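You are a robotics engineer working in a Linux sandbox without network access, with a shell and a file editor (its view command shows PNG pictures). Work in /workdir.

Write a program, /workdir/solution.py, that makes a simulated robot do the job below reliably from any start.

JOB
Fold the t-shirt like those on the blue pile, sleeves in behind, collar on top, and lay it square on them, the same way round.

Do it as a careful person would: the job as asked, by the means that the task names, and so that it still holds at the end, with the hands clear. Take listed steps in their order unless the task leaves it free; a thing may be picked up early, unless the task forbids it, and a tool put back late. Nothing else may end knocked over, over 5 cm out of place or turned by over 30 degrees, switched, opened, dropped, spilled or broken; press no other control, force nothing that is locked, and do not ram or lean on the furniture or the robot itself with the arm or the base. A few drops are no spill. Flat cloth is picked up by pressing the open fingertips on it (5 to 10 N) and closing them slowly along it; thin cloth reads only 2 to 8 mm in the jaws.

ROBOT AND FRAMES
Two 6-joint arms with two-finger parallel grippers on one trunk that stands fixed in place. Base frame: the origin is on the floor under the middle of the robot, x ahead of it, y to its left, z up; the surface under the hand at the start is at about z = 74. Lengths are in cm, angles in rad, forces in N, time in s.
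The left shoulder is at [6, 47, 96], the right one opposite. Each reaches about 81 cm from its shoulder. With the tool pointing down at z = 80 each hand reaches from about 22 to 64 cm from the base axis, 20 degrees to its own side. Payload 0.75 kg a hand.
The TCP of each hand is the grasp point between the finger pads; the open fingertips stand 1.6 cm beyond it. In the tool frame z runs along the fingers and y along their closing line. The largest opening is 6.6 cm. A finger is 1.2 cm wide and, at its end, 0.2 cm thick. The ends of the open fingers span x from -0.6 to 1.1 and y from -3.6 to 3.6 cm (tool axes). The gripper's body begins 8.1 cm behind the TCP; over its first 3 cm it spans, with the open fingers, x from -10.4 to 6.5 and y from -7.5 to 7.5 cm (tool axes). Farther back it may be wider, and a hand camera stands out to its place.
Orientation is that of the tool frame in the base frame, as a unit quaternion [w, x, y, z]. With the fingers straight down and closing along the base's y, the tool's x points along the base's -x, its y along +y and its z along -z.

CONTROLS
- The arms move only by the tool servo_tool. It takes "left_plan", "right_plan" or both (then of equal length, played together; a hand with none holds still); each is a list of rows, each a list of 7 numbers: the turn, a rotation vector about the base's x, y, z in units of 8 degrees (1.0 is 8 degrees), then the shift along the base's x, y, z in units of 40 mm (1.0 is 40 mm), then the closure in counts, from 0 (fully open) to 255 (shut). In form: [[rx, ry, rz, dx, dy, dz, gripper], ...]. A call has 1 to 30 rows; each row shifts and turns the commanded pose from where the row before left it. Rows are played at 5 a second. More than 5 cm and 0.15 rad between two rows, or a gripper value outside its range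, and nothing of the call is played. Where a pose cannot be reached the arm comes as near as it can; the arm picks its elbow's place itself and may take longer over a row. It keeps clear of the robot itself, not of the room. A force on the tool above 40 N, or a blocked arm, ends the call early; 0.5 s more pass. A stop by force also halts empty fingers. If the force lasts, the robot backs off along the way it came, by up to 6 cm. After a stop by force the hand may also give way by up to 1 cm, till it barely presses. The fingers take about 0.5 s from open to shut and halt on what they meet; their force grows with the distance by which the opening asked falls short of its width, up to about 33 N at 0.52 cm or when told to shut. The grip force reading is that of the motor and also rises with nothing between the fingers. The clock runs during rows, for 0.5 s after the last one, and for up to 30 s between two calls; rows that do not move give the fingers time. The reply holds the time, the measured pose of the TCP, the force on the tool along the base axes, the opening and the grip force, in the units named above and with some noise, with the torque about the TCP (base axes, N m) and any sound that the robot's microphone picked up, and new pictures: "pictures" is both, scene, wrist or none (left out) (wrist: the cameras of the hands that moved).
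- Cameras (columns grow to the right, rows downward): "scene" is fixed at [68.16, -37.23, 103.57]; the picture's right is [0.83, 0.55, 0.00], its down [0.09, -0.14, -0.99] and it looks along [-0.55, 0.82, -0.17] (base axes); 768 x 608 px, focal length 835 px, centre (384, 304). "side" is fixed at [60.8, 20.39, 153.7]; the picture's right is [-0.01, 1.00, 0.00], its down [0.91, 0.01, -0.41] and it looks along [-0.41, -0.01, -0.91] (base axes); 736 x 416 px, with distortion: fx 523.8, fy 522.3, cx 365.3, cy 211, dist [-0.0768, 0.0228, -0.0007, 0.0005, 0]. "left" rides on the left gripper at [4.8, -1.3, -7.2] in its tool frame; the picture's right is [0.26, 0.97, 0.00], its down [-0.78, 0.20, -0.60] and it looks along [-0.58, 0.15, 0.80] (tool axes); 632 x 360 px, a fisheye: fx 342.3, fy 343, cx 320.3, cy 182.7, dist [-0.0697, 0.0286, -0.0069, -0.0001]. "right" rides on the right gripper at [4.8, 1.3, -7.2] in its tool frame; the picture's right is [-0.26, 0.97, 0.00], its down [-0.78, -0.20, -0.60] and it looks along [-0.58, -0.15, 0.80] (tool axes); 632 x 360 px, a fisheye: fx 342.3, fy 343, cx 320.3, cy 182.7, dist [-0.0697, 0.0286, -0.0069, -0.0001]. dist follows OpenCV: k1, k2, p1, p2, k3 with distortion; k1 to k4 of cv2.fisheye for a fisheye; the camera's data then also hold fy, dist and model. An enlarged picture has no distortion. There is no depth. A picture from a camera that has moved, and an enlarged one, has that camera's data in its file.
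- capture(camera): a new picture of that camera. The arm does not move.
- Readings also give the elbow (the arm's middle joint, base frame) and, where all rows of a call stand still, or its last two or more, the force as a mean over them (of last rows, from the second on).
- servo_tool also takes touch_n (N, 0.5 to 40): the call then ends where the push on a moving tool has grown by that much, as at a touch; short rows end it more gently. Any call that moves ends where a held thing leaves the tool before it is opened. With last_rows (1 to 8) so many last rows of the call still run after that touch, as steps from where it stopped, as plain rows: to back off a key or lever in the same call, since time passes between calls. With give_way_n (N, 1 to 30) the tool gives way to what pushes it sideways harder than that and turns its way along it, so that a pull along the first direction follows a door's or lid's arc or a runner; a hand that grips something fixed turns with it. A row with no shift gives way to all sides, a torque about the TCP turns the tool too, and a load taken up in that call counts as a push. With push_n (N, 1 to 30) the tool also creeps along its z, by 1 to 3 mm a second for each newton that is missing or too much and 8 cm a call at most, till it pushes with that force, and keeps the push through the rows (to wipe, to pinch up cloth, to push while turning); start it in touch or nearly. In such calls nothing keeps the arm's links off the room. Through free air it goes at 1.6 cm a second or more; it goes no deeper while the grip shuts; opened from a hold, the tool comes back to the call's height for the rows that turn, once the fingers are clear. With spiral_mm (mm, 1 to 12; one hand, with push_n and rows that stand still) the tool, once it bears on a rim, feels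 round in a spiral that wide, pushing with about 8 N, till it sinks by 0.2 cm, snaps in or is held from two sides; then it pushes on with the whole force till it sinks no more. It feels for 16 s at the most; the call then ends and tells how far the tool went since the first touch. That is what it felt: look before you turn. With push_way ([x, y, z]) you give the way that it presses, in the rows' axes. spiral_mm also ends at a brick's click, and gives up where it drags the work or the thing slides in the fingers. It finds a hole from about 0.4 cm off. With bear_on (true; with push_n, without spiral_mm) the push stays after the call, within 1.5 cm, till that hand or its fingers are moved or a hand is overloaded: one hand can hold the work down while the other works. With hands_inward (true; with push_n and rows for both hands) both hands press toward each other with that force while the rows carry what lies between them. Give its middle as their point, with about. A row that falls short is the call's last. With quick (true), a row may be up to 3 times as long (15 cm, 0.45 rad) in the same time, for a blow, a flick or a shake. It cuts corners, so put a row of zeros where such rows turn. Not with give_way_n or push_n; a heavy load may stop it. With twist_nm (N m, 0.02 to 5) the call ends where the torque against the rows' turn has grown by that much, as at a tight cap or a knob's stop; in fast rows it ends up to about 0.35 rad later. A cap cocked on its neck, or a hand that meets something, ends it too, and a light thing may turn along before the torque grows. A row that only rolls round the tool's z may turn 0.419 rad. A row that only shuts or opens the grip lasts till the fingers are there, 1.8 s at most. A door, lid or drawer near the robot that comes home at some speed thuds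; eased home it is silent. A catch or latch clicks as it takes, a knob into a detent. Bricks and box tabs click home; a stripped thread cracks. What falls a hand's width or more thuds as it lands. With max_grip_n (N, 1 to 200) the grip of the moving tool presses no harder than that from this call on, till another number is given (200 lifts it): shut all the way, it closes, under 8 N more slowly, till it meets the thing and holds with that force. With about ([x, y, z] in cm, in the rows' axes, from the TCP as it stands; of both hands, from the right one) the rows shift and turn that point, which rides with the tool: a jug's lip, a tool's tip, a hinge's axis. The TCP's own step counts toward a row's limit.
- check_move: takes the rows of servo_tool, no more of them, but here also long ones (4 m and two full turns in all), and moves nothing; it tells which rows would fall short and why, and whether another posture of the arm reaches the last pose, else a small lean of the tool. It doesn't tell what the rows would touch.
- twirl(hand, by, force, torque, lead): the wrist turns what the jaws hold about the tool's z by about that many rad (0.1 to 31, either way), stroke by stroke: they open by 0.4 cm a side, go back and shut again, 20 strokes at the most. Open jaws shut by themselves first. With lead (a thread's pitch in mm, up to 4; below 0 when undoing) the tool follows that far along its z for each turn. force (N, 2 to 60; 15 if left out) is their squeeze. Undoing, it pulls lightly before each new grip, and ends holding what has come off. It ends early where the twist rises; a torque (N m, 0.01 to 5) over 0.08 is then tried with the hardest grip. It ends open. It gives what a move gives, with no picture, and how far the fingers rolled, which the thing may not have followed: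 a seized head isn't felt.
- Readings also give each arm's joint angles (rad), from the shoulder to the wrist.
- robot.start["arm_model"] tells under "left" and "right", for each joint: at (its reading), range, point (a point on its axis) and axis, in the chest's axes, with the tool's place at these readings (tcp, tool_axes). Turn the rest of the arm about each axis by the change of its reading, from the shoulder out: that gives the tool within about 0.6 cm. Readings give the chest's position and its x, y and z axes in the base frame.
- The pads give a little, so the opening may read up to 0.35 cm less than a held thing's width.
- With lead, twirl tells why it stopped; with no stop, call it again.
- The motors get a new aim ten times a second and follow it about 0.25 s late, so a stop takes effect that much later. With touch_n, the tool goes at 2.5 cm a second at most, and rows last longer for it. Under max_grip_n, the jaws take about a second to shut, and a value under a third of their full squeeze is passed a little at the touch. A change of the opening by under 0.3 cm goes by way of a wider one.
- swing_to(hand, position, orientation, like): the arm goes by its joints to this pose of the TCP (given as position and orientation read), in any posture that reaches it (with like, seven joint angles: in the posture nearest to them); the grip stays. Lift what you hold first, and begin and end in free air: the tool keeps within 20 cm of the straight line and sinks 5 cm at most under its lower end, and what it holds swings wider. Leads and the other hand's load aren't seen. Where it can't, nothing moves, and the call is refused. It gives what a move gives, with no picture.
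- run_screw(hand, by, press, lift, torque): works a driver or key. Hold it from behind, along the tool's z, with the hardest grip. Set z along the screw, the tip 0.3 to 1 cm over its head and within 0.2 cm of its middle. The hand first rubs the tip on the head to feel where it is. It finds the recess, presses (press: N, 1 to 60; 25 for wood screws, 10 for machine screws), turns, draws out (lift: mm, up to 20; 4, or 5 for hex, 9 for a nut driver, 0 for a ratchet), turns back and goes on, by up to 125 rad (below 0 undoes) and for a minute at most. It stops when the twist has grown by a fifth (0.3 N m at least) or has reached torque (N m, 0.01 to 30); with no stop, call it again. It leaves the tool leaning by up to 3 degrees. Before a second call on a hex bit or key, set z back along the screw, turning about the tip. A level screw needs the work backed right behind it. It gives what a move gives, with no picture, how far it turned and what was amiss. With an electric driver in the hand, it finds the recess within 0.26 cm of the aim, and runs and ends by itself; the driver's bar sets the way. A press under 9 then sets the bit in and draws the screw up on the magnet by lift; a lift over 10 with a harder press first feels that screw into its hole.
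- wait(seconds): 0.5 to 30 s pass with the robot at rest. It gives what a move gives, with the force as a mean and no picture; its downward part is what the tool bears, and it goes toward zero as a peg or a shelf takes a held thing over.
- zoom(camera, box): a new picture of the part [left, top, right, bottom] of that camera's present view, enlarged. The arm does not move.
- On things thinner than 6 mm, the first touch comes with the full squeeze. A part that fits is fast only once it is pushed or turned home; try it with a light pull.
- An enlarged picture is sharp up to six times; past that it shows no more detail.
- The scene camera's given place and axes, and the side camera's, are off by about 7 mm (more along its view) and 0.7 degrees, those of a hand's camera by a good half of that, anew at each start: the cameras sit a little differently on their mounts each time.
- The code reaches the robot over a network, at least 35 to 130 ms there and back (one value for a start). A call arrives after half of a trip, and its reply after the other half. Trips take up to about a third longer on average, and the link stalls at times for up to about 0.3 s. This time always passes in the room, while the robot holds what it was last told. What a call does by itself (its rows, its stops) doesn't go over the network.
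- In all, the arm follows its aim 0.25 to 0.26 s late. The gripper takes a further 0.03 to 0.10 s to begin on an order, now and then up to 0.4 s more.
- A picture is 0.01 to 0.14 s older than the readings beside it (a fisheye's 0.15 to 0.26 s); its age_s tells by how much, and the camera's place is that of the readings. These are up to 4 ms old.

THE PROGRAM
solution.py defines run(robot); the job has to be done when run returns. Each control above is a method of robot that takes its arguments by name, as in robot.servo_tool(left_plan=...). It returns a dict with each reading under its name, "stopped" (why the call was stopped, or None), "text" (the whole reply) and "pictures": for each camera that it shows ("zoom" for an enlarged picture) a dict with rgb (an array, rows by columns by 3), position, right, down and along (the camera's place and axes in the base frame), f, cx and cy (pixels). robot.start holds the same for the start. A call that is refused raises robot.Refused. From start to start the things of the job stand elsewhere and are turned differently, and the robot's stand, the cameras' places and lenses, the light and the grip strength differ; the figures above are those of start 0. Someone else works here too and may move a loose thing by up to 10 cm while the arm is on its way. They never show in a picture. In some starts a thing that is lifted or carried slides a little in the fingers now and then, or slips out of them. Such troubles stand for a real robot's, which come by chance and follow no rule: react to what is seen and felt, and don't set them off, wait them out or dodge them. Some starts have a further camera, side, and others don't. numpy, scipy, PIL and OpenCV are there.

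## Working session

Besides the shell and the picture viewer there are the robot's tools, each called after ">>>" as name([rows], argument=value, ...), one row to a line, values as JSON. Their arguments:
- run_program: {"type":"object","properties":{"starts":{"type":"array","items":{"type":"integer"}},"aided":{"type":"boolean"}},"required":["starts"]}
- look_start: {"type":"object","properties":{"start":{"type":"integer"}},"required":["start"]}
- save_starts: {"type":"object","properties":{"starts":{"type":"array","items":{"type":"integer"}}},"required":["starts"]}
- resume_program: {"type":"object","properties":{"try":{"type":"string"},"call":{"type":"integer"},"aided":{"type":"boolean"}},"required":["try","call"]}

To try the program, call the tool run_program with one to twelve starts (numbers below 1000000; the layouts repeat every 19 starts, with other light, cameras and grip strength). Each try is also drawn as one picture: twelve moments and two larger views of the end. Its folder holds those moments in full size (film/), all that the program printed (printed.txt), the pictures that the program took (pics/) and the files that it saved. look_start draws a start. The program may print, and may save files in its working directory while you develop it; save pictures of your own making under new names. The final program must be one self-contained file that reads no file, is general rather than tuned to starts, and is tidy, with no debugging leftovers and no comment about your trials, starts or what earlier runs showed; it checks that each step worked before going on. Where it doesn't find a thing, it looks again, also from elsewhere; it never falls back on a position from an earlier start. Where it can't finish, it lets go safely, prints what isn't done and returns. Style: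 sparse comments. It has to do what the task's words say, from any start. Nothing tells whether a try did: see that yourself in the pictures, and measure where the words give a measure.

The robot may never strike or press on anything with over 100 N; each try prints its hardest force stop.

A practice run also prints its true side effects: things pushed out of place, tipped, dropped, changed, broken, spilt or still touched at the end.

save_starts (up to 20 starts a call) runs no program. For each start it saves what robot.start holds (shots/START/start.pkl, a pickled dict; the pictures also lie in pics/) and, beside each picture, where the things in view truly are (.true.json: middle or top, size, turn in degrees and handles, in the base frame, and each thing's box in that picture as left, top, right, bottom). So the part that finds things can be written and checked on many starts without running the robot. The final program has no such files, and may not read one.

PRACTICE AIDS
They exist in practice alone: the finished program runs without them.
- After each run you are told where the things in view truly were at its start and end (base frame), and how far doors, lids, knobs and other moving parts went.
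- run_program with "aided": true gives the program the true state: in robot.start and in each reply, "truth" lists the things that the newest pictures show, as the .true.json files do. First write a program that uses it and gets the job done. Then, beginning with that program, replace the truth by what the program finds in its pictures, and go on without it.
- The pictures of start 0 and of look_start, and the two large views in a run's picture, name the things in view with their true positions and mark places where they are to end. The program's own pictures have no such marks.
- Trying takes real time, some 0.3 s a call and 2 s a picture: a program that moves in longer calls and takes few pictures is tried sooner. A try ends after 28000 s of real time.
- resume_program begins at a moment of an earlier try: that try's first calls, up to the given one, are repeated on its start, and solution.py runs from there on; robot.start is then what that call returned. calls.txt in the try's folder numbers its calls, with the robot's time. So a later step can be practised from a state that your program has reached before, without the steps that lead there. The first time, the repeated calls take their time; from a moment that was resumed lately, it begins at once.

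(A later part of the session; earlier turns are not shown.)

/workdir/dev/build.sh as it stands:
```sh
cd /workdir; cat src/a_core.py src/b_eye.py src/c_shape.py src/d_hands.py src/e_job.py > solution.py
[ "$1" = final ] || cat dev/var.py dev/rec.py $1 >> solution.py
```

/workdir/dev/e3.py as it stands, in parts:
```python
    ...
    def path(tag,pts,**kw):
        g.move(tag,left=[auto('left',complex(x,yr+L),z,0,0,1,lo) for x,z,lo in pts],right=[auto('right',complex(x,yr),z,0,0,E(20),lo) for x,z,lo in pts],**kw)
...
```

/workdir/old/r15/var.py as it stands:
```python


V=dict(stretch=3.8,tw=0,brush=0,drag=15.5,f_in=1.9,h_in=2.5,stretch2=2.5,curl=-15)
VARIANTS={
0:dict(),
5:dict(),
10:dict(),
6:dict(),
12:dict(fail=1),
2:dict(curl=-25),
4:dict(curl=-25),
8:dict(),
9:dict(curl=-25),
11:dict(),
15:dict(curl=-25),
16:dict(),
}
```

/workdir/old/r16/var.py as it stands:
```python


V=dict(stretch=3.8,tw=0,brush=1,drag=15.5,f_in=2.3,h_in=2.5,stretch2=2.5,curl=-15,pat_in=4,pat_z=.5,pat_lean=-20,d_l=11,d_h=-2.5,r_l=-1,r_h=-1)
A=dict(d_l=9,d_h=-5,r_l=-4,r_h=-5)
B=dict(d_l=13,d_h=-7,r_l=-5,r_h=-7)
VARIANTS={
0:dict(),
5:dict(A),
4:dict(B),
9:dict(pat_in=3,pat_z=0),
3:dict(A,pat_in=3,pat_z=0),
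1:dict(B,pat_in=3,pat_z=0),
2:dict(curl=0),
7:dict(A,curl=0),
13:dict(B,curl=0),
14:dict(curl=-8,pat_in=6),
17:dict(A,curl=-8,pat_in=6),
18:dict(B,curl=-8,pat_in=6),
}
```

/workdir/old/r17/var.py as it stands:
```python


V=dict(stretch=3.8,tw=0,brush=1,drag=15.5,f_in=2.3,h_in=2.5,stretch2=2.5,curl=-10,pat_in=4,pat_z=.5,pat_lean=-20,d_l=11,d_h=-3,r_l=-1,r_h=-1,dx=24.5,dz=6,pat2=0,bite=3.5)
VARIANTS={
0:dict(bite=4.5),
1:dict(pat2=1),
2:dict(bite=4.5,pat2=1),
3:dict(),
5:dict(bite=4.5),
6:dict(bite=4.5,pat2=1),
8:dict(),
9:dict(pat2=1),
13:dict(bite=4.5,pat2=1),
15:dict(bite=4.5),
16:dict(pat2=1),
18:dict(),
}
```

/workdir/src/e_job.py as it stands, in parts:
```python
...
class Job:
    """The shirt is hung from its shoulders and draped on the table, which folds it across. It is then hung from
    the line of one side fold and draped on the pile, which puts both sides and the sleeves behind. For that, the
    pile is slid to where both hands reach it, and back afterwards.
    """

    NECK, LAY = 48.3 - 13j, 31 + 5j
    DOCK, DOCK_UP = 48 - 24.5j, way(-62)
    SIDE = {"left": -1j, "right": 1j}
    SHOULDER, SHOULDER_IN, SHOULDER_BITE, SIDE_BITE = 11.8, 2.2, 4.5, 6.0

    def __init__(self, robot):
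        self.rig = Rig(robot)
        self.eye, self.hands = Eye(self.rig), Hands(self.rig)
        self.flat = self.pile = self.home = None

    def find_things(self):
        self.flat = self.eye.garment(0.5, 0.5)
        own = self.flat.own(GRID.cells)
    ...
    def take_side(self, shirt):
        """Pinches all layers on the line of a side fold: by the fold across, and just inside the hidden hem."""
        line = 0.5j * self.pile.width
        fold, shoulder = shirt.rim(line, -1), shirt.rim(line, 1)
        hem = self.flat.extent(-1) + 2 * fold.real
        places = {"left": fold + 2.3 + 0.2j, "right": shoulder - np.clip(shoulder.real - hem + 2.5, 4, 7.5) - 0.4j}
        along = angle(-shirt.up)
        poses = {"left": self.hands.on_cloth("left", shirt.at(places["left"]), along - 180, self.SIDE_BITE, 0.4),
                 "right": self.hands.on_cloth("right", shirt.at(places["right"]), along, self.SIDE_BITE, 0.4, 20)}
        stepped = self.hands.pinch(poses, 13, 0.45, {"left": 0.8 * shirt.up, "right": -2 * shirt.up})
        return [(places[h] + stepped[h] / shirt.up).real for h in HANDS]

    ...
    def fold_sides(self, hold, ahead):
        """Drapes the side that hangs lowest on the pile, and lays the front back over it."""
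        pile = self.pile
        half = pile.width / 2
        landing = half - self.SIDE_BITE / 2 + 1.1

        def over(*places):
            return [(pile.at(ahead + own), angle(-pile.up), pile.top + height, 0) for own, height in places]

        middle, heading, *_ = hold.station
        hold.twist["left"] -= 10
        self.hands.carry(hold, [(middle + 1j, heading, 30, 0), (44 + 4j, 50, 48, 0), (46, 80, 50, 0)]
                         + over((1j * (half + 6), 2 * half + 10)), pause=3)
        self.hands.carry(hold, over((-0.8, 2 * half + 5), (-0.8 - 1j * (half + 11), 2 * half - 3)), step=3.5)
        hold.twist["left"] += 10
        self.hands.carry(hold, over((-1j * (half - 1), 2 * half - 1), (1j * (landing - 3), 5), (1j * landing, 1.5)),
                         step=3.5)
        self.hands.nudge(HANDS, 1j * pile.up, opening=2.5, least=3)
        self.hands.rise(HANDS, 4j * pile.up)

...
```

```bash
cd /workdir; mkdir -p old/r27 && cp -r src solution.py old/r27/; cat runs/027_*/printed.txt; python dev/off.py 27; python - <<'EOF'
for n in (219,227):
    L=[l.split() for l in open(f'/workdir/runs/027_start{n}/calls.txt')]
    t=[float(l[1]) for l in L]
    print(n,' '.join(f"{l[0]}:{b-a:.1f}" if l[3]=='servo_tool' else 'c' for l,a,b in zip(L[24:],t[23:],t[24:])))
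EOF
```

```text
219 beyond collar/fold/left/right  -1.4   1.4   0.1   0.4  fold L/M/R 18.4 19.0 20.1  size 37.5 x 29.3 turn -1.2  hull [16.5 19.4 14.1 14.5]
220 beyond collar/fold/left/right  -1.3   0.2   1.5   0.1  fold L/M/R 18.4 18.4 18.9  size 36.8 x 30.0 turn  1.2  hull [16.4 18.3 15.3 14.2]
221 beyond collar/fold/left/right  -0.0  -0.9   0.7  -0.1  fold L/M/R 17.3 17.8 17.4  size 36.4 x 29.1 turn  0.8  hull [17.9 17.4 13.3 14.1]
222 beyond collar/fold/left/right  -0.5   0.1   1.9   0.0  fold L/M/R 17.7 18.0 18.7  size 37.1 x 30.0 turn  1.4  hull [17.1 18.3 16.  14. ]
223 beyond collar/fold/left/right  -0.7   0.6   1.0   0.3  fold L/M/R 18.6 18.4 19.2  size 37.1 x 29.9 turn -2.0  hull [17.2 18.4 14.6 14.5]
224 beyond collar/fold/left/right   0.1   0.4   2.3   0.6  fold L/M/R 17.9 18.3 18.7  size 38.5 x 30.9 turn  2.4  hull [17.8 18.4 16.3 14.6]
225 beyond collar/fold/left/right  -0.6   0.5   1.0   0.4  fold L/M/R 18.4 18.6 19.0  size 37.4 x 30.1 turn -0.8  hull [17.1 18.7 14.8 14.5]
226 beyond collar/fold/left/right   0.8  -0.3   1.7   0.0  fold L/M/R 17.8 18.3 18.1  size 38.1 x 30.3 turn  0.0  hull [18.3 18.  15.8 14. ]
227 beyond collar/fold/left/right  -0.7   1.5   2.4   0.8  fold L/M/R 18.3 19.0 20.2  size 37.2 x 32.3 turn -4.3  hull [17.  19.5 15.7 14.9]
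219 25:7.2 c 27:1.5 c 29:3.5 30:1.8 31:0.9 32:0.8 33:0.8 34:2.9 35:1.3 36:1.9 c 38:1.4 c 40:1.8 c 42:2.1 43:1.6 44:1.2 45:2.7 46:4.0 47:1.5 48:1.1 49:2.3 c 51:1.6 c 53:1.5 c 55:1.8 56:1.6 57:1.0 58:0.8 59:0.8 60:0.7 61:1.8 62:1.8 63:6.6 64:2.2 65:5.2 66:3.9 67:1.2 68:1.5 69:2.6 c c 72:1.6 c c 75:1.8 c c 78:1.8 c c 81:4.2 82:1.8 83:0.9 84:0.8 85:0.8 86:0.8 87:0.8 88:2.8 89:0.8 90:1.7 91:4.1 c 93:1.4 c 95:3.2 96:1.8 97:1.0 98:0.7 99:0.8 100:0.8 101:0.8 102:0.8 103:4.1 104:0.8 105:1.6 106:3.5 c 108:1.1 c 110:2.8 111:1.8 112:1.0 113:0.7 114:0.8 115:0.8 116:0.8 117:0.8 118:2.8 119:0.7 120:1.6 121:3.3 c 123:1.6 c 125:2.8 126:1.8 127:0.9 128:0.8 129:0.8 130:0.8 131:0.8 132:0.8 133:0.8 134:0.7 135:0.8 136:2.8 137:0.8 138:1.6 139:3.3 c 141:1.4 c 143:2.5 144:1.9 145:1.0 146:0.8 147:0.8 148:0.7 149:0.8 150:0.8 151:2.8 152:0.8 153:1.6 154:3.0 c 156:1.4 c 158:1.7 c c 161:1.5 c c 164:1.8 c c 167:1.9 c c 170:4.7 171:1.8 172:1.8 173:1.3 174:1.8 175:1.3 176:6.5 177:3.8 178:3.6 179:1.2 180:1.6 181:1.8 182:1.8 183:6.6 184:1.6 185:3.0 c c 188:1.6 c c 191:1.7 c c 194:1.8 c c 197:2.5 198:1.7 199:1.0 200:0.8 201:0.8 202:0.8 203:0.8 204:0.7 205:2.8 206:0.8 207:1.6 208:2.5 c 210:1.4 c 212:3.0 213:1.8 214:1.0 215:0.7 216:0.8 217:0.8 218:0.8 219:0.8 220:0.7 221:5.0 222:0.8 223:1.6 224:4.2 c 226:1.4 c 228:3.1 229:1.8 230:1.0 231:0.7 232:0.8 233:0.8 234:0.8 235:0.8 236:2.9 237:0.7 238:1.6 239:4.4 c 241:1.4 c
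227 25:6.3 c 27:1.4 c 29:1.9 30:1.6 31:1.0 32:2.5 33:4.2 34:1.4 35:1.2 36:2.6 c 38:1.4 c 40:1.6 41:1.8 42:0.9 43:0.8 44:2.2 45:1.2 46:2.6 c 48:1.4 c 50:2.8 51:1.9 52:1.0 53:0.8 54:1.8 55:1.8 56:6.6 57:1.5 58:5.3 59:3.8 60:1.2 61:1.6 62:2.6 c c 65:1.6 c c 68:1.8 c c 71:1.8 c c 74:4.0 75:1.8 76:1.0 77:0.8 78:0.7 79:0.8 80:4.8 81:0.7 82:1.6 83:3.3 c 85:1.4 c 87:2.1 88:1.8 89:1.0 90:0.8 91:0.7 92:0.8 93:0.8 94:2.8 95:0.8 96:1.6 97:3.3 c 99:1.4 c 101:1.8 102:1.7 103:1.0 104:0.8 105:0.8 106:0.8 107:0.7 108:0.8 109:2.8 110:0.8 111:1.6 112:2.5 c 114:1.4 c 116:1.8 c c 119:1.6 c c 122:1.8 c c 125:1.8 c c 128:5.2 129:1.8 130:1.3 131:0.8 132:1.8 133:1.2 134:6.4 135:3.8 136:3.5 137:1.7 138:1.6 139:1.8 140:1.8 141:6.6 142:1.8 143:3.0 c c 146:1.6 c c 149:1.8 c c 152:1.8 c c 155:3.0 156:1.8 157:1.0 158:0.7 159:0.8 160:0.8 161:0.8 162:0.7 163:0.8 164:0.8 165:5.2 166:0.8 167:1.5 168:4.2 c 170:1.4 c
```

View /tmp/packet.png

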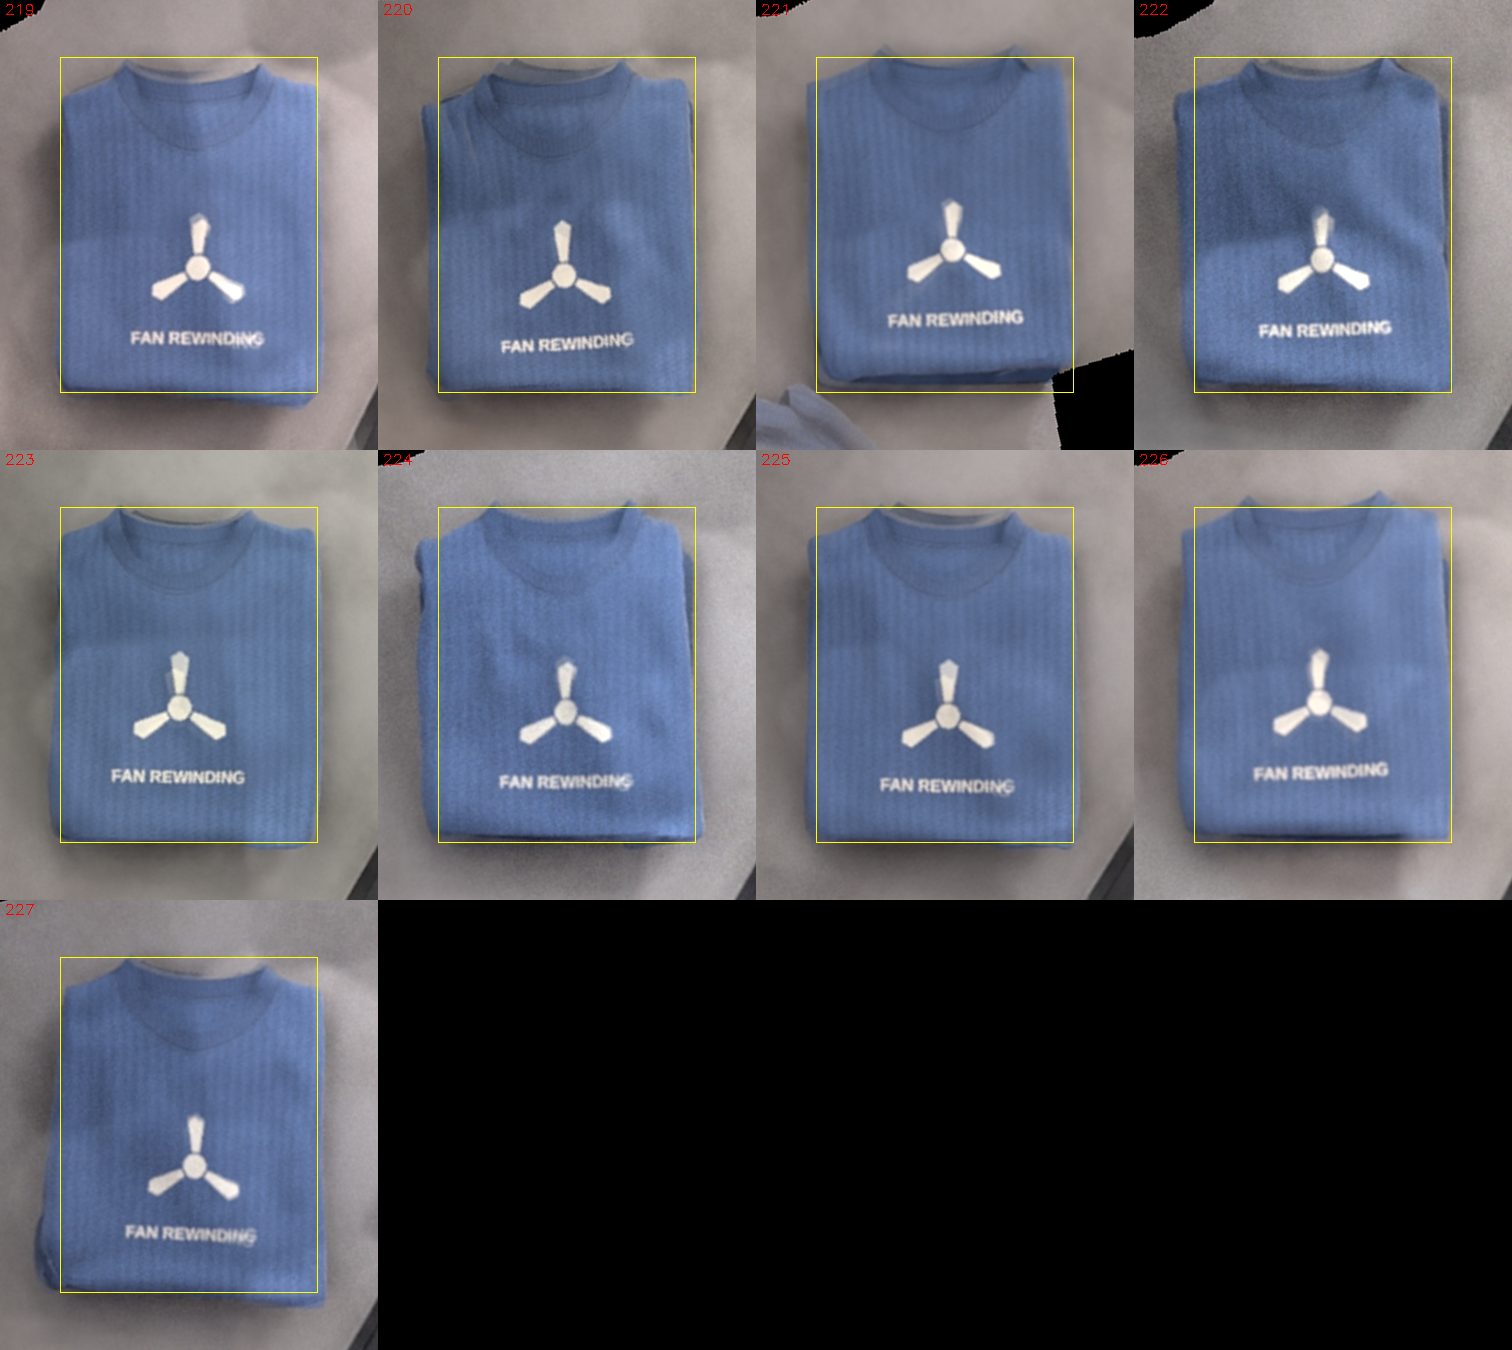

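```bash
cd /workdir && cat > solution.py <<'EOF'
def run(robot):
    s=robot.start
    print(s['stopped'],{k:s[k] for k in s if k.endswith(('_position','contact_force','opening'))})
EOF
```

```text
(no output)
```

>>> resume_program(try="027_start219", call=172)

```text
start 219: the program ran to its end; ended at 222 s after 0 calls; force stops 1, the hardest at 40 N; side effects: shop pile was pushed out of place; shop tee is still touched; picture: runs/028_start219/film.png
truly, at the start (base frame, cm): blue work t-shirt middle [44.3, 10.8, 74.7], its own corners (two of the hem, then the upper outer ends) [[43.9, 21.5, 76.7], [25.1, 37.2, 74.2], [38.8, 1.1, 77.1], [58.4, -7.3, 76.2]], the middle of its top edge [43.9, -19.3, 74.2], 67% lying open; folded blue t-shirt middle [40.2, -42.9, 76.9], turned -90.0 degrees; folded blue t-shirt middle [40.7, -43.7, 74.9], turned -93.0 degrees
truly, at the end (base frame, cm): blue work t-shirt middle [43.7, 24.4, 74.8], its own corners (two of the hem, then the upper outer ends) [[28.4, 3.0, 74.2], [32.1, 49.4, 74.3], [45.3, 45.2, 75.4], [43.9, 3.4, 77.8]], the middle of its top edge [25.4, 23.4, 74.2], 47% lying open; folded blue t-shirt middle [46.5, -24.7, 74.9], turned -152.0 degrees; folded blue t-shirt middle [47.5, -24.6, 76.9], turned -154.0 degrees
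truly, parts that move: mailer left inner wall turns from 90 (shut) to 0 (open) degrees: -0 at the start, -0 to -0 on the way, -0 at the end; mailer left wall top turns from 90 (shut) to 0 (open) degrees: -0 at the start, -0 to -0 on the way, -0 at the end; mailer left outer wall turns from 90 (shut) to 0 (open) degrees: -0 at the start, -0 to -0 on the way, -0 at the end; mailer left front ear turns from 90 (shut) to 0 (open) degrees: -0 at the start, -0 to -0 on the way, -0 at the end; mailer left back ear turns from 90 (shut) to 0 (open) degrees: 0 at the start, 0 to 0 on the way, 0 at the end; mailer left lid wing turns from 90 (shut) to 0 (open) degrees: 0 at the start, 0 to 0 on the way, 0 at the end
None {'left_position': [55.73, 8.49, 75.99], 'left_contact_force': [-7.7, 5.6, 7.1], 'left_opening': 5.99, 'right_position': [31.28, 9.78, 76.46], 'right_contact_force': [-2.8, -9.3, 6.2], 'right_opening': 6.24}
```

>>> resume_program(try="026_start218", call=59)

```text
start 218: the program ran to its end; ended at 72 s after 0 calls; force stops 0; side effects: shop tee is still touched; picture: runs/029_start218/film.png
truly, at the start (base frame, cm): blue work t-shirt middle [47.0, 15.9, 74.7], its own corners (two of the hem, then the upper outer ends) [[48.0, 26.6, 76.7], [31.4, 44.6, 74.2], [40.3, 7.1, 77.1], [58.6, -3.9, 76.2]], the middle of its top edge [42.7, -13.8, 74.2], 68% lying open
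truly, at the end (base frame, cm): blue work t-shirt middle [48.1, 10.7, 74.6], its own corners (two of the hem, then the upper outer ends) [[49.7, 21.8, 76.5], [30.4, 43.6, 74.2], [17.4, -5.8, 75.0], [64.2, -7.2, 76.1]], the middle of its top edge [48.7, -18.4, 74.2], 79% lying open; folded blue t-shirt middle [45.3, -43.4, 76.9], turned -70.0 degrees; folded blue t-shirt middle [45.7, -44.4, 74.9], turned -72.0 degrees
None {'left_position': [29.94, -12.33, 76.23], 'left_contact_force': [-1.6, 2.5, 5.1], 'left_opening': 0.66, 'right_position': [67.34, -13.88, 76.09], 'right_contact_force': [-2.3, -0.1, 0.5], 'right_opening': 0.27}
```

>>> resume_program(try="027_start227", call=164)

```text
start 227: the program ran to its end; ended at 220 s after 0 calls; force stops 1, the hardest at 40 N; side effects: shop pile was pushed out of place; shop tee is still touched; picture: runs/030_start227/film.png
truly, at the start (base frame, cm): blue work t-shirt middle [47.7, 16.0, 74.7], its own corners (two of the hem, then the upper outer ends) [[47.0, 26.7, 76.7], [27.5, 41.7, 74.2], [42.6, 6.2, 77.1], [62.6, -1.5, 76.2]], the middle of its top edge [48.5, -14.0, 74.2], 67% lying open
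truly, at the end (base frame, cm): blue work t-shirt middle [47.5, -21.4, 78.8], its own corners (two of the hem, then the upper outer ends) [[60.3, -27.8, 78.6], [48.6, -32.5, 78.6], [51.4, -23.8, 78.0], [48.7, -24.2, 79.6]], the middle of its top edge [56.4, -38.9, 78.1], 32% lying open; folded blue t-shirt middle [48.5, -24.9, 76.9], turned -150.0 degrees; folded blue t-shirt middle [47.2, -25.7, 74.9], turned -151.0 degrees
truly, parts that move: mailer left inner wall turns from 90 (shut) to 0 (open) degrees: -0 at the start, -0 to -0 on the way, -0 at the end; mailer left wall top turns from 90 (shut) to 0 (open) degrees: -0 at the start, -0 to -0 on the way, -0 at the end; mailer left outer wall turns from 90 (shut) to 0 (open) degrees: -0 at the start, -0 to -0 on the way, -0 at the end; mailer left front ear turns from 90 (shut) to 0 (open) degrees: -0 at the start, -0 to -0 on the way, -0 at the end; mailer left back ear turns from 90 (shut) to 0 (open) degrees: 0 at the start, 0 to 0 on the way, 0 at the end; mailer left lid wing turns from 90 (shut) to 0 (open) degrees: 0 at the start, 0 to 0 on the way, 0 at the end; mailer back wall turns from 90 (shut) to 0 (open) degrees: -0 at the start, -0 to -0 on the way, -0 at the end; mailer front wall turns from 90 (shut) to 0 (open) degrees: 0 at the start, 0 to 0 on the way, 0 at the end
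None {'left_position': [55.47, 18.37, 119.09], 'left_contact_force': [-3.2, 1.2, -1.6], 'left_opening': 6.61, 'right_position': [57.54, -6.17, 76.29], 'right_contact_force': [-2.5, -2.4, 12.4], 'right_opening': 6.58}
```

```bash
cd /workdir && cp solution.py dev/stub.py; sh dev/build.sh final; tail runs/02[89]_*/printed.txt runs/030_*/printed.txt
```

```text
==> runs/028_start219/printed.txt <==
None {'left_position': [55.73, 8.49, 75.99], 'left_contact_force': [-7.7, 5.6, 7.1], 'left_opening': 5.99, 'right_position': [31.28, 9.78, 76.46], 'right_contact_force': [-2.8, -9.3, 6.2], 'right_opening': 6.24}

==> runs/029_start218/printed.txt <==
None {'left_position': [29.94, -12.33, 76.23], 'left_contact_force': [-1.6, 2.5, 5.1], 'left_opening': 0.66, 'right_position': [67.34, -13.88, 76.09], 'right_contact_force': [-2.3, -0.1, 0.5], 'right_opening': 0.27}

==> runs/030_start227/printed.txt <==
None {'left_position': [55.47, 18.37, 119.09], 'left_contact_force': [-3.2, 1.2, -1.6], 'left_opening': 6.61, 'right_position': [57.54, -6.17, 76.29], 'right_contact_force': [-2.5, -2.4, 12.4], 'right_opening': 6.58}
```

```bash
cd /workdir && for r in 017 018 019 020 021 022 023; do echo run $r $(ls -d runs/${r}_* | wc -l); grep -h -B1 'STOP stopped' runs/${r}_*/out.txt | grep -v '^--' | cut -c1-150 | paste - - | sed 's/STOP stopped//;s/the force on.*//' ; done; sed -n 70,140p dev/rec.py; cat dev/var.py; cat dev/build.sh; grep -h GLIDE runs/022_*/out.txt runs/023_*/out.txt | head -70 | paste - - - | column -t
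```

```text
run 017 12
105 slide.stroke t=115/832 r p=[ 31.4 -46.5   1.8] yaw=59 ln=15 err=[-0.2 -0.3  0.8] F=[-3.  1.  2.] op=6.6	    in row 11 (right hand): 
105 slide.stroke t=116/801 r p=[ 33.5 -37.8   1.7] yaw=60 ln=13 err=[0. 0. 0.] F=[1. 1. 0.] op=6.58	    in row 22 (right hand): 
108 slide.stroke t=119/831 r p=[ 31.8 -44.6   1.8] yaw=67 ln=16 err=[ 0.  -0.4  1. ] F=[-4.  0.  0.] op=6.57	    in row 8 (right hand): 
121 slide.stroke t=134/854 r p=[ 30.6 -40.8   2.2] yaw=57 ln=15 err=[0. 0. 0.] F=[2. 0. 1.] op=6.57	    in row 9 (right hand): 
158 slide.stroke t=178/959 r p=[ 58.3 -10.1   0.5] yaw=26 ln=14 err=[ 0.5 -1.1 -0.4] F=[10.  8.  1.] op=6.57	    in row 1 (right hand): 
101 slide.stroke t=108/799 r p=[ 33.5 -35.8   1.4] yaw=39 ln=8 err=[-0.1 -0.5  0.9] F=[ 2.  1. -0.] op=6.6	    in row 16 (right hand): 
99 slide.stroke t=113/826 r p=[ 33.4 -42.3   1.4] yaw=52 ln=13 err=[-0.3 -0.3  0.6] F=[-1.  0. -1.] op=6.61	    in row 14 (right hand): 
108 slide.stroke t=126/843 r p=[ 32.2 -34.7   1.6] yaw=38 ln=8 err=[0. 0. 0.] F=[ 0.  0. -1.] op=6.61	    in row 10 (right hand): 
118 slide.stroke t=139/927 r p=[ 30.  -36.    1.5] yaw=53 ln=8 err=[ 0.  -0.5  0.9] F=[-1. -1.  1.] op=6.6	    in row 18 (right hand): 
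127 slide.stroke t=152/943 r p=[ 29.3 -33.4   1.5] yaw=50 ln=8 err=[0. 0. 0.] F=[ 1.  1. -2.] op=6.6	    in row 8 (right hand): 
108 slide.stroke t=120/784 r p=[ 30.6 -40.9   1.7] yaw=72 ln=15 err=[ 0.3 -0.6  1. ] F=[-2.  0.  1.] op=6.61	    in row 13 (right hand): 
117 slide.stroke t=133/800 r p=[ 29.8 -37.9   1.9] yaw=65 ln=14 err=[0. 0. 0.] F=[3. 0. 0.] op=6.61	    in row 9 (right hand): 
128 slide.stroke t=147/819 r p=[ 60.8 -21.6   0.3] yaw=62 ln=3 err=[-0.1 -0.2 -0.6] F=[-8. -4.  1.] op=6.61	    in row 1 (right hand): 
135 slide.stroke t=159/834 r p=[ 29.2 -35.5   1.4] yaw=53 ln=7 err=[ 0.2 -0.3  0.7] F=[-1. -2.  8.] op=6.61	    in row 10 (right hand): 
146 slide.stroke t=174/853 r p=[ 29.9 -31.4   1.6] yaw=44 ln=9 err=[ 0.4 -0.4  0.8] F=[ 2.  2. -1.] op=6.61	    in row 11 (right hand): 
101 slide.stroke t=116/790 r p=[ 34.8 -41.5   2.3] yaw=48 ln=16 err=[0. 0. 0.] F=[0. 2. 1.] op=6.59	    in row 22 (right hand): 
99 slide.stroke t=107/683 r p=[ 30.3 -32.6   1.5] yaw=40 ln=7 err=[-0.1 -0.5  0.9] F=[ 2.  2. -0.] op=6.59	    in row 21 (right hand): 
run 018 4
39 slide.st2.stroke.go2 t=52/72 r p=[ 28.8 -51.    0.6] yaw=75 ln=14 err=[0. 0. 0.] F=[-2.  2.  1.] op=6.6	    in row 5 (right hand): 
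48 slide.st2.stroke.go2 t=66/86 r p=[ 33.5 -57.1   0.5] yaw=89 ln=17 err=[-0.3 -0.1 -0. ] F=[-4.  1.  8.] op=6.51	    in row 2 (right hand): 
69 slide.st2.stroke.go2 t=100/118 r p=[ 33.6 -60.4   0.5] yaw=84 ln=17 err=[-0.2 -0.1 -0. ] F=[-0.  0.  4.] op=6.57	    in row 2 (right hand): 
78 slide.st2.stroke.go2 t=115/131 r p=[ 33.5 -60.5   0.5] yaw=83 ln=17 err=[-0.2 -0.1  0. ] F=[ 0. -0.  2.] op=6.6	    in row 2 (right hand): 
89 slide.st2.stroke.go2 t=132/147 r p=[ 48.4 -63.1   0.4] yaw=82 ln=14 err=[0. 0. 0.] F=[0. 1. 4.] op=6.51	    in row 2 (right hand): 
101 slide.st2.stroke.go2 t=150/164 r p=[ 50.6 -61.2   0.4] yaw=89 ln=13 err=[0. 0. 0.] F=[-4.  1.  1.] op=6.6	    in row 2 (right hand): 
112 slide.st2.stroke.go2 t=167/180 r p=[ 49.4 -63.    0.4] yaw=83 ln=14 err=[0. 0. 0.] F=[-4.  2.  1.] op=6.6	    in row 2 (right hand): 
123 slide.st2.stroke.go2 t=185/195 r p=[ 49.9 -61.8   0.4] yaw=87 ln=13 err=[0. 0. 0.] F=[-1.  2.  1.] op=6.57	    in row 2 (right hand): 
156 slide.st2.stroke.go2 t=238/247 r p=[ 29.8 -45.9   0.4] yaw=58 ln=9 err=[0. 0. 0.] F=[-2.  0.  2.] op=6.6	    in row 6 (right hand): 
173 slide.st2.stroke.go2 t=265/272 r p=[ 27.5 -45.2   0.4] yaw=54 ln=15 err=[ 0.2  0.1 -0. ] F=[ 2.  1. -0.] op=6.57	    in row 2 (right hand): 
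180 slide.st2.stroke.go2 t=277/284 r p=[ 27.7 -45.    0.5] yaw=56 ln=16 err=[0.4 0.4 0. ] F=[-2.  1.  3.] op=6.6	    in row 2 (right hand): 
187 slide.st2.stroke.go2 t=289/295 r p=[ 28.  -44.9   0.5] yaw=57 ln=16 err=[0.7 0.4 0.1] F=[0. 4. 1.] op=6.6	    in row 2 (right hand): 
194 slide.st2.stroke.go2 t=302/307 r p=[ 28.2 -44.8   0.5] yaw=58 ln=17 err=[0. 0. 0.] F=[-0. -1.  4.] op=6.6	    in row 2 (right hand): 
202 slide.st2.stroke.go2 t=315/322 r p=[ 35.7 -52.4   0.3] yaw=54 ln=14 err=[-0.   0.   0.6] F=[1. 1. 0.] op=6.54	    in row 3 (right hand): 
220 slide.st2.stroke.go2 t=343/366 r p=[ 27.8 -26.5   0.4] yaw=-22 ln=17 err=[-0.   0.1  0.7] F=[ 0. -1.  0.] op=6.6	    in row 4 (right hand): 
228 slide.st2.stroke.go2 t=355/380 r p=[ 25.5 -23.8   2. ] yaw=-16 ln=16 err=[0. 0. 0.] F=[-3. -5. 15.] op=6.6	    in row 3 (right hand): 
236 slide.st2.stroke.go2 t=366/397 r p=[ 26.9 -26.5   0.6] yaw=-24 ln=18 err=[-0.2  0.1 -0.2] F=[-2. -3.  2.] op=6.57	    in row 5 (right hand): 
244 slide.st2.stroke.go2 t=377/412 r p=[ 26.3 -24.8   1.9] yaw=-22 ln=18 err=[ 0.2  0.7 -0.4] F=[ 5. -2. -1.] op=6.57	    in row 3 (right hand): 
252 slide.st2.stroke.go2 t=389/447 r p=[ 29.5 -15.8   0.5] yaw=-19 ln=18 err=[0. 0. 0.] F=[-1. -2.  2.] op=6.6	    in row 3 (right hand): 
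259 slide.st2.stroke.go2 t=399/469 r p=[ 30.1 -17.    0.5] yaw=-25 ln=18 err=[-0.   0.2  0.1] F=[-1. -3.  0.] op=6.57	    in row 2 (right hand): 
267 slide.st2.stroke.go2 t=411/488 r p=[ 30.2 -17.2   0.5] yaw=-24 ln=18 err=[0.  0.2 1.1] F=[-0. -3.  0.] op=6.57	    in row 3 (right hand): 
29 slide.st2.stroke.go2 t=31/50 r p=[ 27.6 -46.2   0.3] yaw=52 ln=9 err=[0. 0. 0.] F=[ 2. -1. -0.] op=6.6	    in row 4 (right hand): 
38 slide.st2.stroke.go2 t=44/63 r p=[ 27.1 -48.1   0.3] yaw=58 ln=16 err=[-0.  0. -0.] F=[2. 1. 2.] op=6.58	    in row 2 (right hand): 
45 slide.st2.stroke.go2 t=56/73 r p=[ 27.  -47.7   0.3] yaw=60 ln=17 err=[0.1 0.1 0. ] F=[-6. -4. 17.] op=6.6	    in row 2 (right hand): 
53 slide.st2.stroke.go2 t=68/84 r p=[ 26.9 -47.2   0.3] yaw=60 ln=17 err=[-0.3 -0.  -0.1] F=[ 1. -2.  5.] op=6.6	    in row 3 (right hand): 
61 slide.st2.stroke.go2 t=81/95 r p=[ 27.  -47.8   0.4] yaw=60 ln=17 err=[0.1 0.  0.1] F=[-6. -2. 14.] op=6.6	    in row 2 (right hand): 
69 slide.st2.stroke.go2 t=94/105 r p=[ 27.2 -47.2   0.4] yaw=61 ln=17 err=[ 0.   0.  -0.1] F=[ 2. -2.  3.] op=6.57	    in row 3 (right hand): 
89 slide.st2.stroke.go2 t=124/202 r p=[ 30.6 -56.6   0.6] yaw=78 ln=17 err=[0. 0. 0.] F=[-2.  2.  1.] op=6.6	    in row 6 (right hand): 
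99 slide.st2.stroke.go2 t=140/218 r p=[ 29.9 -57.2   0.4] yaw=76 ln=15 err=[ 0.6 -0.2  0.4] F=[-1.  1.  1.] op=6.6	    in row 4 (right hand): 
109 slide.st2.stroke.go2 t=155/236 r p=[ 30.1 -54.6   0.4] yaw=74 ln=15 err=[0.5 0.  0.4] F=[-2.  1.  1.] op=6.6	    in row 5 (right hand): 
119 slide.st2.stroke.go2 t=171/250 r p=[ 29.9 -55.3   0.5] yaw=71 ln=14 err=[0. 0. 0.] F=[1. 2. 2.] op=6.6	    in row 3 (right hand): 
129 slide.st2.stroke.go2 t=186/262 r p=[ 28.8 -55.5   0.3] yaw=74 ln=15 err=[0.2 0.  0.3] F=[ 1. -0. -0.] op=6.6	    in row 4 (right hand): 
139 slide.st2.stroke.go2 t=201/278 r p=[ 29.4 -53.9   0.3] yaw=72 ln=15 err=[ 0.2 -0.1  0.4] F=[-0.  4.  5.] op=6.6	    in row 4 (right hand): 
161 slide.st2.stroke.go2 t=234/363 r p=[ 31.2 -58.5   0.5] yaw=77 ln=14 err=[0. 0. 0.] F=[-3.  2.  2.] op=6.6	    in row 5 (right hand): 
171 slide.st2.stroke.go2 t=249/383 r p=[ 31.  -58.7   0.4] yaw=75 ln=15 err=[ 0.4 -0.1  0.7] F=[-1.  6.  6.] op=6.6	    in row 4 (right hand): 
29 slide.st2.stroke.go2 t=31/54 r p=[ 28.  -49.5   0.2] yaw=71 ln=15 err=[-0.2 -0.1  0.8] F=[-2.  1. -0.] op=6.61	    in row 4 (right hand): 
40 slide.st2.stroke.go2 t=48/81 r p=[ 31.7 -43.5   0.3] yaw=50 ln=11 err=[0. 0. 0.] F=[0. 0. 0.] op=6.61	    in row 4 (right hand): 
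47 slide.st2.stroke.go2 t=60/91 r p=[ 26.7 -42.4   0. ] yaw=55 ln=1 err=[-0.  -0.1  0.1] F=[0. 0. 3.] op=6.61	    in row 2 (right hand): 
55 slide.st2.stroke.go2 t=72/102 r p=[ 27.2 -42.3   0. ] yaw=54 ln=1 err=[ 0.1 -0.1  0.5] F=[3. 4. 4.] op=6.61	    in row 2 (right hand): 
63 slide.st2.stroke.go2 t=85/118 r p=[ 29.  -39.2   0.1] yaw=49 ln=4 err=[0. 0. 0.] F=[-1.  1.  8.] op=6.55	    in row 4 (right hand): 
71 slide.st2.stroke.go2 t=97/141 r p=[ 35.4 -15.    0.4] yaw=-32 ln=15 err=[0. 0. 0.] F=[1. 1. 5.] op=6.55	    in row 4 (right hand): 
141 slide.st2.stroke.go2 t=206/811 r p=[ 30.3 -34.9   1.6] yaw=38 ln=7 err=[-0.2 -0.   0.6] F=[ 2.  1. -2.] op=6.61	    in row 6 (right hand): 
29 slide.st2.stroke.go2 t=33/55 r p=[ 35.1 -45.8   0.4] yaw=54 ln=17 err=[ 0.1 -0.6  0.9] F=[-0.  2. -1.] op=6.61	    in row 4 (right hand): 
run 019 8
44 slide.stroke.stroke.glide.glide t=58/418 r p=[ 30.5 -42.7   1.6] yaw=66 ln=12 err=[ 0.1 -0.6  1. ] F=[-3.  0.  2.] op=6.6	    in row 4 (right hand): 
189 slide.stroke.stroke.glide.glide t=241/774 r p=[ 30.7 -33.    1.2] yaw=42 ln=5 err=[ 0.2 -0.6  0. ] F=[-1. -1.  0.] op=6.6	    in row 2 (right hand): 
217 slide.stroke.stroke.glide.glide.press t=274/843 r p=[ 29.2 -32.7  -0.1] yaw=37 ln=3 err=[ 0.6 -0.3  0.1] F=[-0. -1.  2.] op=6.57	    in row 1 (right hand): 
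219 slide.stroke.stroke.glide.glide t=275/846 r p=[ 29.4 -32.6  -0.1] yaw=39 ln=3 err=[-0.  -0.5  0.7] F=[ 1. -0.  6.] op=6.6	    in row 2 (right hand): 
285 slide.stroke.stroke.glide.glide t=358/1017 r p=[ 31.1 -32.7   1.2] yaw=40 ln=6 err=[ 0.3 -0.4  0.1] F=[ 0.  1. -1.] op=6.6	    in row 3 (right hand): 
75 slide.stroke.stroke.glide.glide t=88/493 r p=[ 27.2 -28.3   0.2] yaw=26 ln=6 err=[-0.1 -0.4  1.1] F=[ 5.  4. -1.] op=6.6	    in row 2 (right hand): 
251 slide.stroke.stroke.glide.glide.press t=275/890 r p=[ 33.3 -40.3   0.2] yaw=24 ln=6 err=[0. 0. 0.] F=[-1.  1.  6.] op=6.57	    in row 1 (right hand): 
254 slide.stroke.stroke.glide.glide t=277/893 r p=[ 33.5 -40.4   0.2] yaw=21 ln=6 err=[0. 0. 0.] F=[-2.  0.  6.] op=6.57	    in row 2 (right hand): 
268 slide.stroke.stroke.glide.glide t=292/922 r p=[ 34.  -39.8   0.3] yaw=24 ln=9 err=[-0.  -0.3  0.6] F=[-10.  -4.  23.] op=6.57	    in row 2 (right hand): 
282 slide.stroke.stroke.glide.glide t=308/952 r p=[ 33.7 -40.4   0.2] yaw=26 ln=8 err=[-0.2 -0.6  1.1] F=[-0. -0. 10.] op=6.57	    in row 2 (right hand): 
494 slide.stroke.stroke.glide.glide.press t=533/1441 r p=[ 27.7 -45.6   0.1] yaw=-14 ln=5 err=[ 0.3 -0.8  0.9] F=[-0. -1.  6.] op=6.57	    in row 1 (right hand): 
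496 slide.stroke.stroke.glide.glide.press t=535/1444 r p=[ 27.8 -45.7   0.1] yaw=-15 ln=6 err=[0. 0. 0.] F=[-2.  1.  4.] op=6.6	    in row 1 (right hand): 
230 slide.stroke.stroke.glide.glide t=264/777 r p=[ 28.7 -29.    0.5] yaw=42 ln=7 err=[-0.7 -0.1  0.7] F=[ 2.  2. -2.] op=6.6	    in row 2 (right hand): 
run 020 8
194 slide.stroke.stroke.glide.glide t=247/841 r p=[ 29.4 -43.3   0.3] yaw=73 ln=15 err=[-0.2 -0.2  0.7] F=[-1.  0. -0.] op=6.6	    in row 12 (right hand): 
97 slide.stroke.stroke.glide.glide t=125/552 r p=[ 31.9 -43.8   0.5] yaw=62 ln=15 err=[-0.1 -0.6  0.8] F=[-2.  0.  2.] op=6.6	    in row 13 (right hand): 
235 slide.stroke.stroke.glide.glide.feel_table t=295/847 r p=[57.3 -8.5  0.3] yaw=37 ln=13 err=[-0.8 -0.2 -0.8] F=[-7. -6.  0.] op=6.59	    in row 1 (right hand): 
44 slide.stroke.stroke.glide.glide t=50/469 r p=[ 33.8 -46.5   0.4] yaw=57 ln=16 err=[-0.2 -0.2  0.5] F=[-1.  0. -0.] op=6.6	    in row 15 (right hand): 
117 slide.stroke.stroke.glide.glide t=139/643 r p=[ 33.5 -58.9   0.3] yaw=73 ln=16 err=[0. 0. 0.] F=[0. 0. 1.] op=6.6	    in row 9 (right hand): 
42 slide.stroke.stroke.glide.glide t=51/318 r p=[ 29.6 -33.6   1.3] yaw=48 ln=5 err=[-0.4 -0.3  0.6] F=[ 0.  1. -2.] op=6.6	    in row 26 (right hand): 
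run 021 12
113 slide.stroke.stroke.glide.glide.feel_table t=131/1083 r p=[ 65.2 -49.8   0.5] yaw=-37 ln=5 err=[-0.7 -0.3 -0.2] F=[-12.   0.   2.] op=6.6	    in row 1 (right hand): 
run 022 12
165 fold_sides.take_side.take_side.pinch.shut t=190/1843 r p=[38.9  6.3  1.2] yaw=11 ln=24 err=[0. 0. 0.] F=[-1. -1.  5.] op=1.47	    in row 4 (right hand): the held thing left the tool; the commanded pose is now the measured one []
104 slide.stroke.stroke.glide.glide t=121/1325 r p=[ 30.8 -28.8   1.4] yaw=34 ln=8 err=[-0.3 -0.1  1. ] F=[ 2.  2. -2.] op=6.59	    in row 23 (right hand): 
run 023 12
37 try_twice.lift_shoulders.take_shoulders.drag t=37/218 r p=[ 67.5 -13.9   0.4] yaw=55 ln=32 err=[-0.1 -0.7 -0.6] F=[-7. -3.  2.] op=0.0	    in row 2 (right hand): the held thing left the tool; the commanded pose is now the measured one []
182 try_twice.lift_side.take_side.take_side.pinch.shut t=206/2579 r p=[33.6 10.4  1. ] yaw=13 ln=24 err=[0. 0. 0.] F=[2. 5. 2.] op=1.52	    in row 4 (right hand): the held thing left the tool; the commanded pose is now the measured one []
_ti=Trouble.__init__
def _t(self,*a):
    _ti(self,*a); w=where()
    if 'drag.leaning' not in w and ('level' not in w or w.endswith('level._t')): say('   TROUBLE',w,a)
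Trouble.__init__=_t
def endview(job):
    p,rig=job.pile,job.rig; q=None
    for lean in(26,23,20,17,14):
        c=pose(p.at(-31+1j),2,angle(p.up)-10,lean*p.up,OPEN)
        if rig.arm['left'].reaches(c): q=c; break
    if q is None: return
    if rig.goal['left'][2]>85: job.hands.approach({'left':q},4)
    rig.move({'left':q},pause=1); say('TOP %.1f'%(REC[0].seen.get('T',{}).get('top_z',0)-77.9))
_pat=Job.pat
def pat2(self):
    endview(self); _pat(self); endview(self); self.hands.rise(['left'])
_run=run
def run(robot):
    t=[t for t in robot.start.get('truth') or [] if 'work' in t['name']]
    k=int(np.argmin(abs(NECKS-flat(t[0]['neck'])))) if t else -1
    V.update(VARIANTS.get(k,{})); say('layout',k,VARIANTS.get(k),'wall',time.time()%10000)
    REC[:]=[Rec(robot)]; _run(REC[0])
_gl=Hands.glide
def glide(self,hand,path):
    rig=self.rig; o=[]; mv=Rig.move
    def move(s,paths,**kw):
        ok=mv(s,paths,**kw); o.append((where(),s.read(hand)[2],s.force(hand),ok,s.goal[hand][2])); return ok
    Rig.move=move
    try: _gl(self,hand,path)
    finally: Rig.move=mv
    pr=[k for k in o if 'feel' in k[0] and 'approach' not in k[0]]; fl=pr[-1][1]-path[0][2]; r=[abs(flat(q)-rig.arm[hand].foot) for q in path]; k=o[-1]
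    say('GLIDE r%.0f-%.0f floor %.1f/%.1f(%.0fN%s)'%(min(r),r[-1],fl,pr[-1][4]+.65-path[0][2],pr[-1][2][2],'' if all(k[3] for k in pr) else '!'),'gap','%.1f'%(k[1]-path[-1][2]-fl)+'!'*(not k[3]),'F%.0f'%np.linalg.norm(k[2]))
Hands.glide=glide
_st=Pile.stroke; _fo=Pile.follow
def stroke(self,*a):
    m,u=self.middle,self.up; _st(self,*a); self.plan=(m,u,self.middle,self.up)
def follow(self):
    _fo(self)
    if getattr(self,'plan',0):
        m,u,m2,u2=self.plan; s=REC[0].seen; self.plan=0
        say('PLAN %.0f/%.0f'%(abs(m2-m),angle(u2/u)),'miss',np.round((self.middle-m2)/unit(m2-m+1e-9),1),'%.0f'%angle(self.up/u2),*(('shear %.1f/%.0f'%(abs(flat(s['P1']['centre'])-flat(s['P0']['centre'])),s['P1']['yaw']-s['P0']['yaw']),) if 'P0' in s else ()))
Pile.stroke=stroke; Pile.follow=follow
_ts=Job.take_side
def take_side(self,shirt):
    line=0.5j*self.pile.width; fold,sh=shirt.rim(line,-1),shirt.rim(line,1)
    r=_ts(self,shirt); say('SIDE fold %.1f shoulder %.1f hem %.1f pinch'%(fold.real,sh.real,self.flat.extent(-1)+2*fold.real),np.round(r,1)); return r
Job.take_side=take_side
_lift=Hands.lift
def lift(self,hold,by,height):
    h=V.pop('slip%d'%height,0)
    if not h: return _lift(self,hold,by,height)
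    c=self.carry
    def carry(hold,st,**k):
        c(hold,st,**k); self.nudge([h],opening=3,pause=2); self.nudge([h],opening=0,pause=2); self.check_hold(HANDS)
    self.carry=carry
    try: return _lift(self,hold,by,height)
    finally: del self.carry
Hands.lift=lift


V=dict()
VARIANTS={}
cd /workdir; cat src/a_core.py src/b_eye.py src/c_shape.py src/d_hands.py src/e_job.py > solution.py
[ "$1" = final ] || cat dev/var.py dev/rec.py $1 >> solution.pybash: column: command not found
```

```bash
cd /workdir && python - <<'EOF'
import sys; sys.path.insert(0,'dev'); from sub import sub
sub('src/e_job.py',"""    SHOULDER, SHOULDER_IN, SHOULDER_BITE, SIDE_BITE = 11.8, 2.2, 4.5, 6.0
""","""    SHOULDER, SHOULDER_IN, SHOULDER_BITE = 11.8, 2.2, 4.5
    SIDE_BITE, SIDE_BULGE = 6.0, 0.4
""")
sub('src/e_job.py',"line = 0.5j * self.pile.width","line = 1j * (self.pile.width / 2 - self.SIDE_BULGE)")
sub('src/e_job.py',"half = pile.width / 2\n","half = pile.width / 2 - self.SIDE_BULGE\n")
EOF
printf '\n\nV=dict(pics=0)\nVARIANTS={}\n' > dev/var.py; sh dev/build.sh; python -c "import solution"
```

```text
(no output)
```

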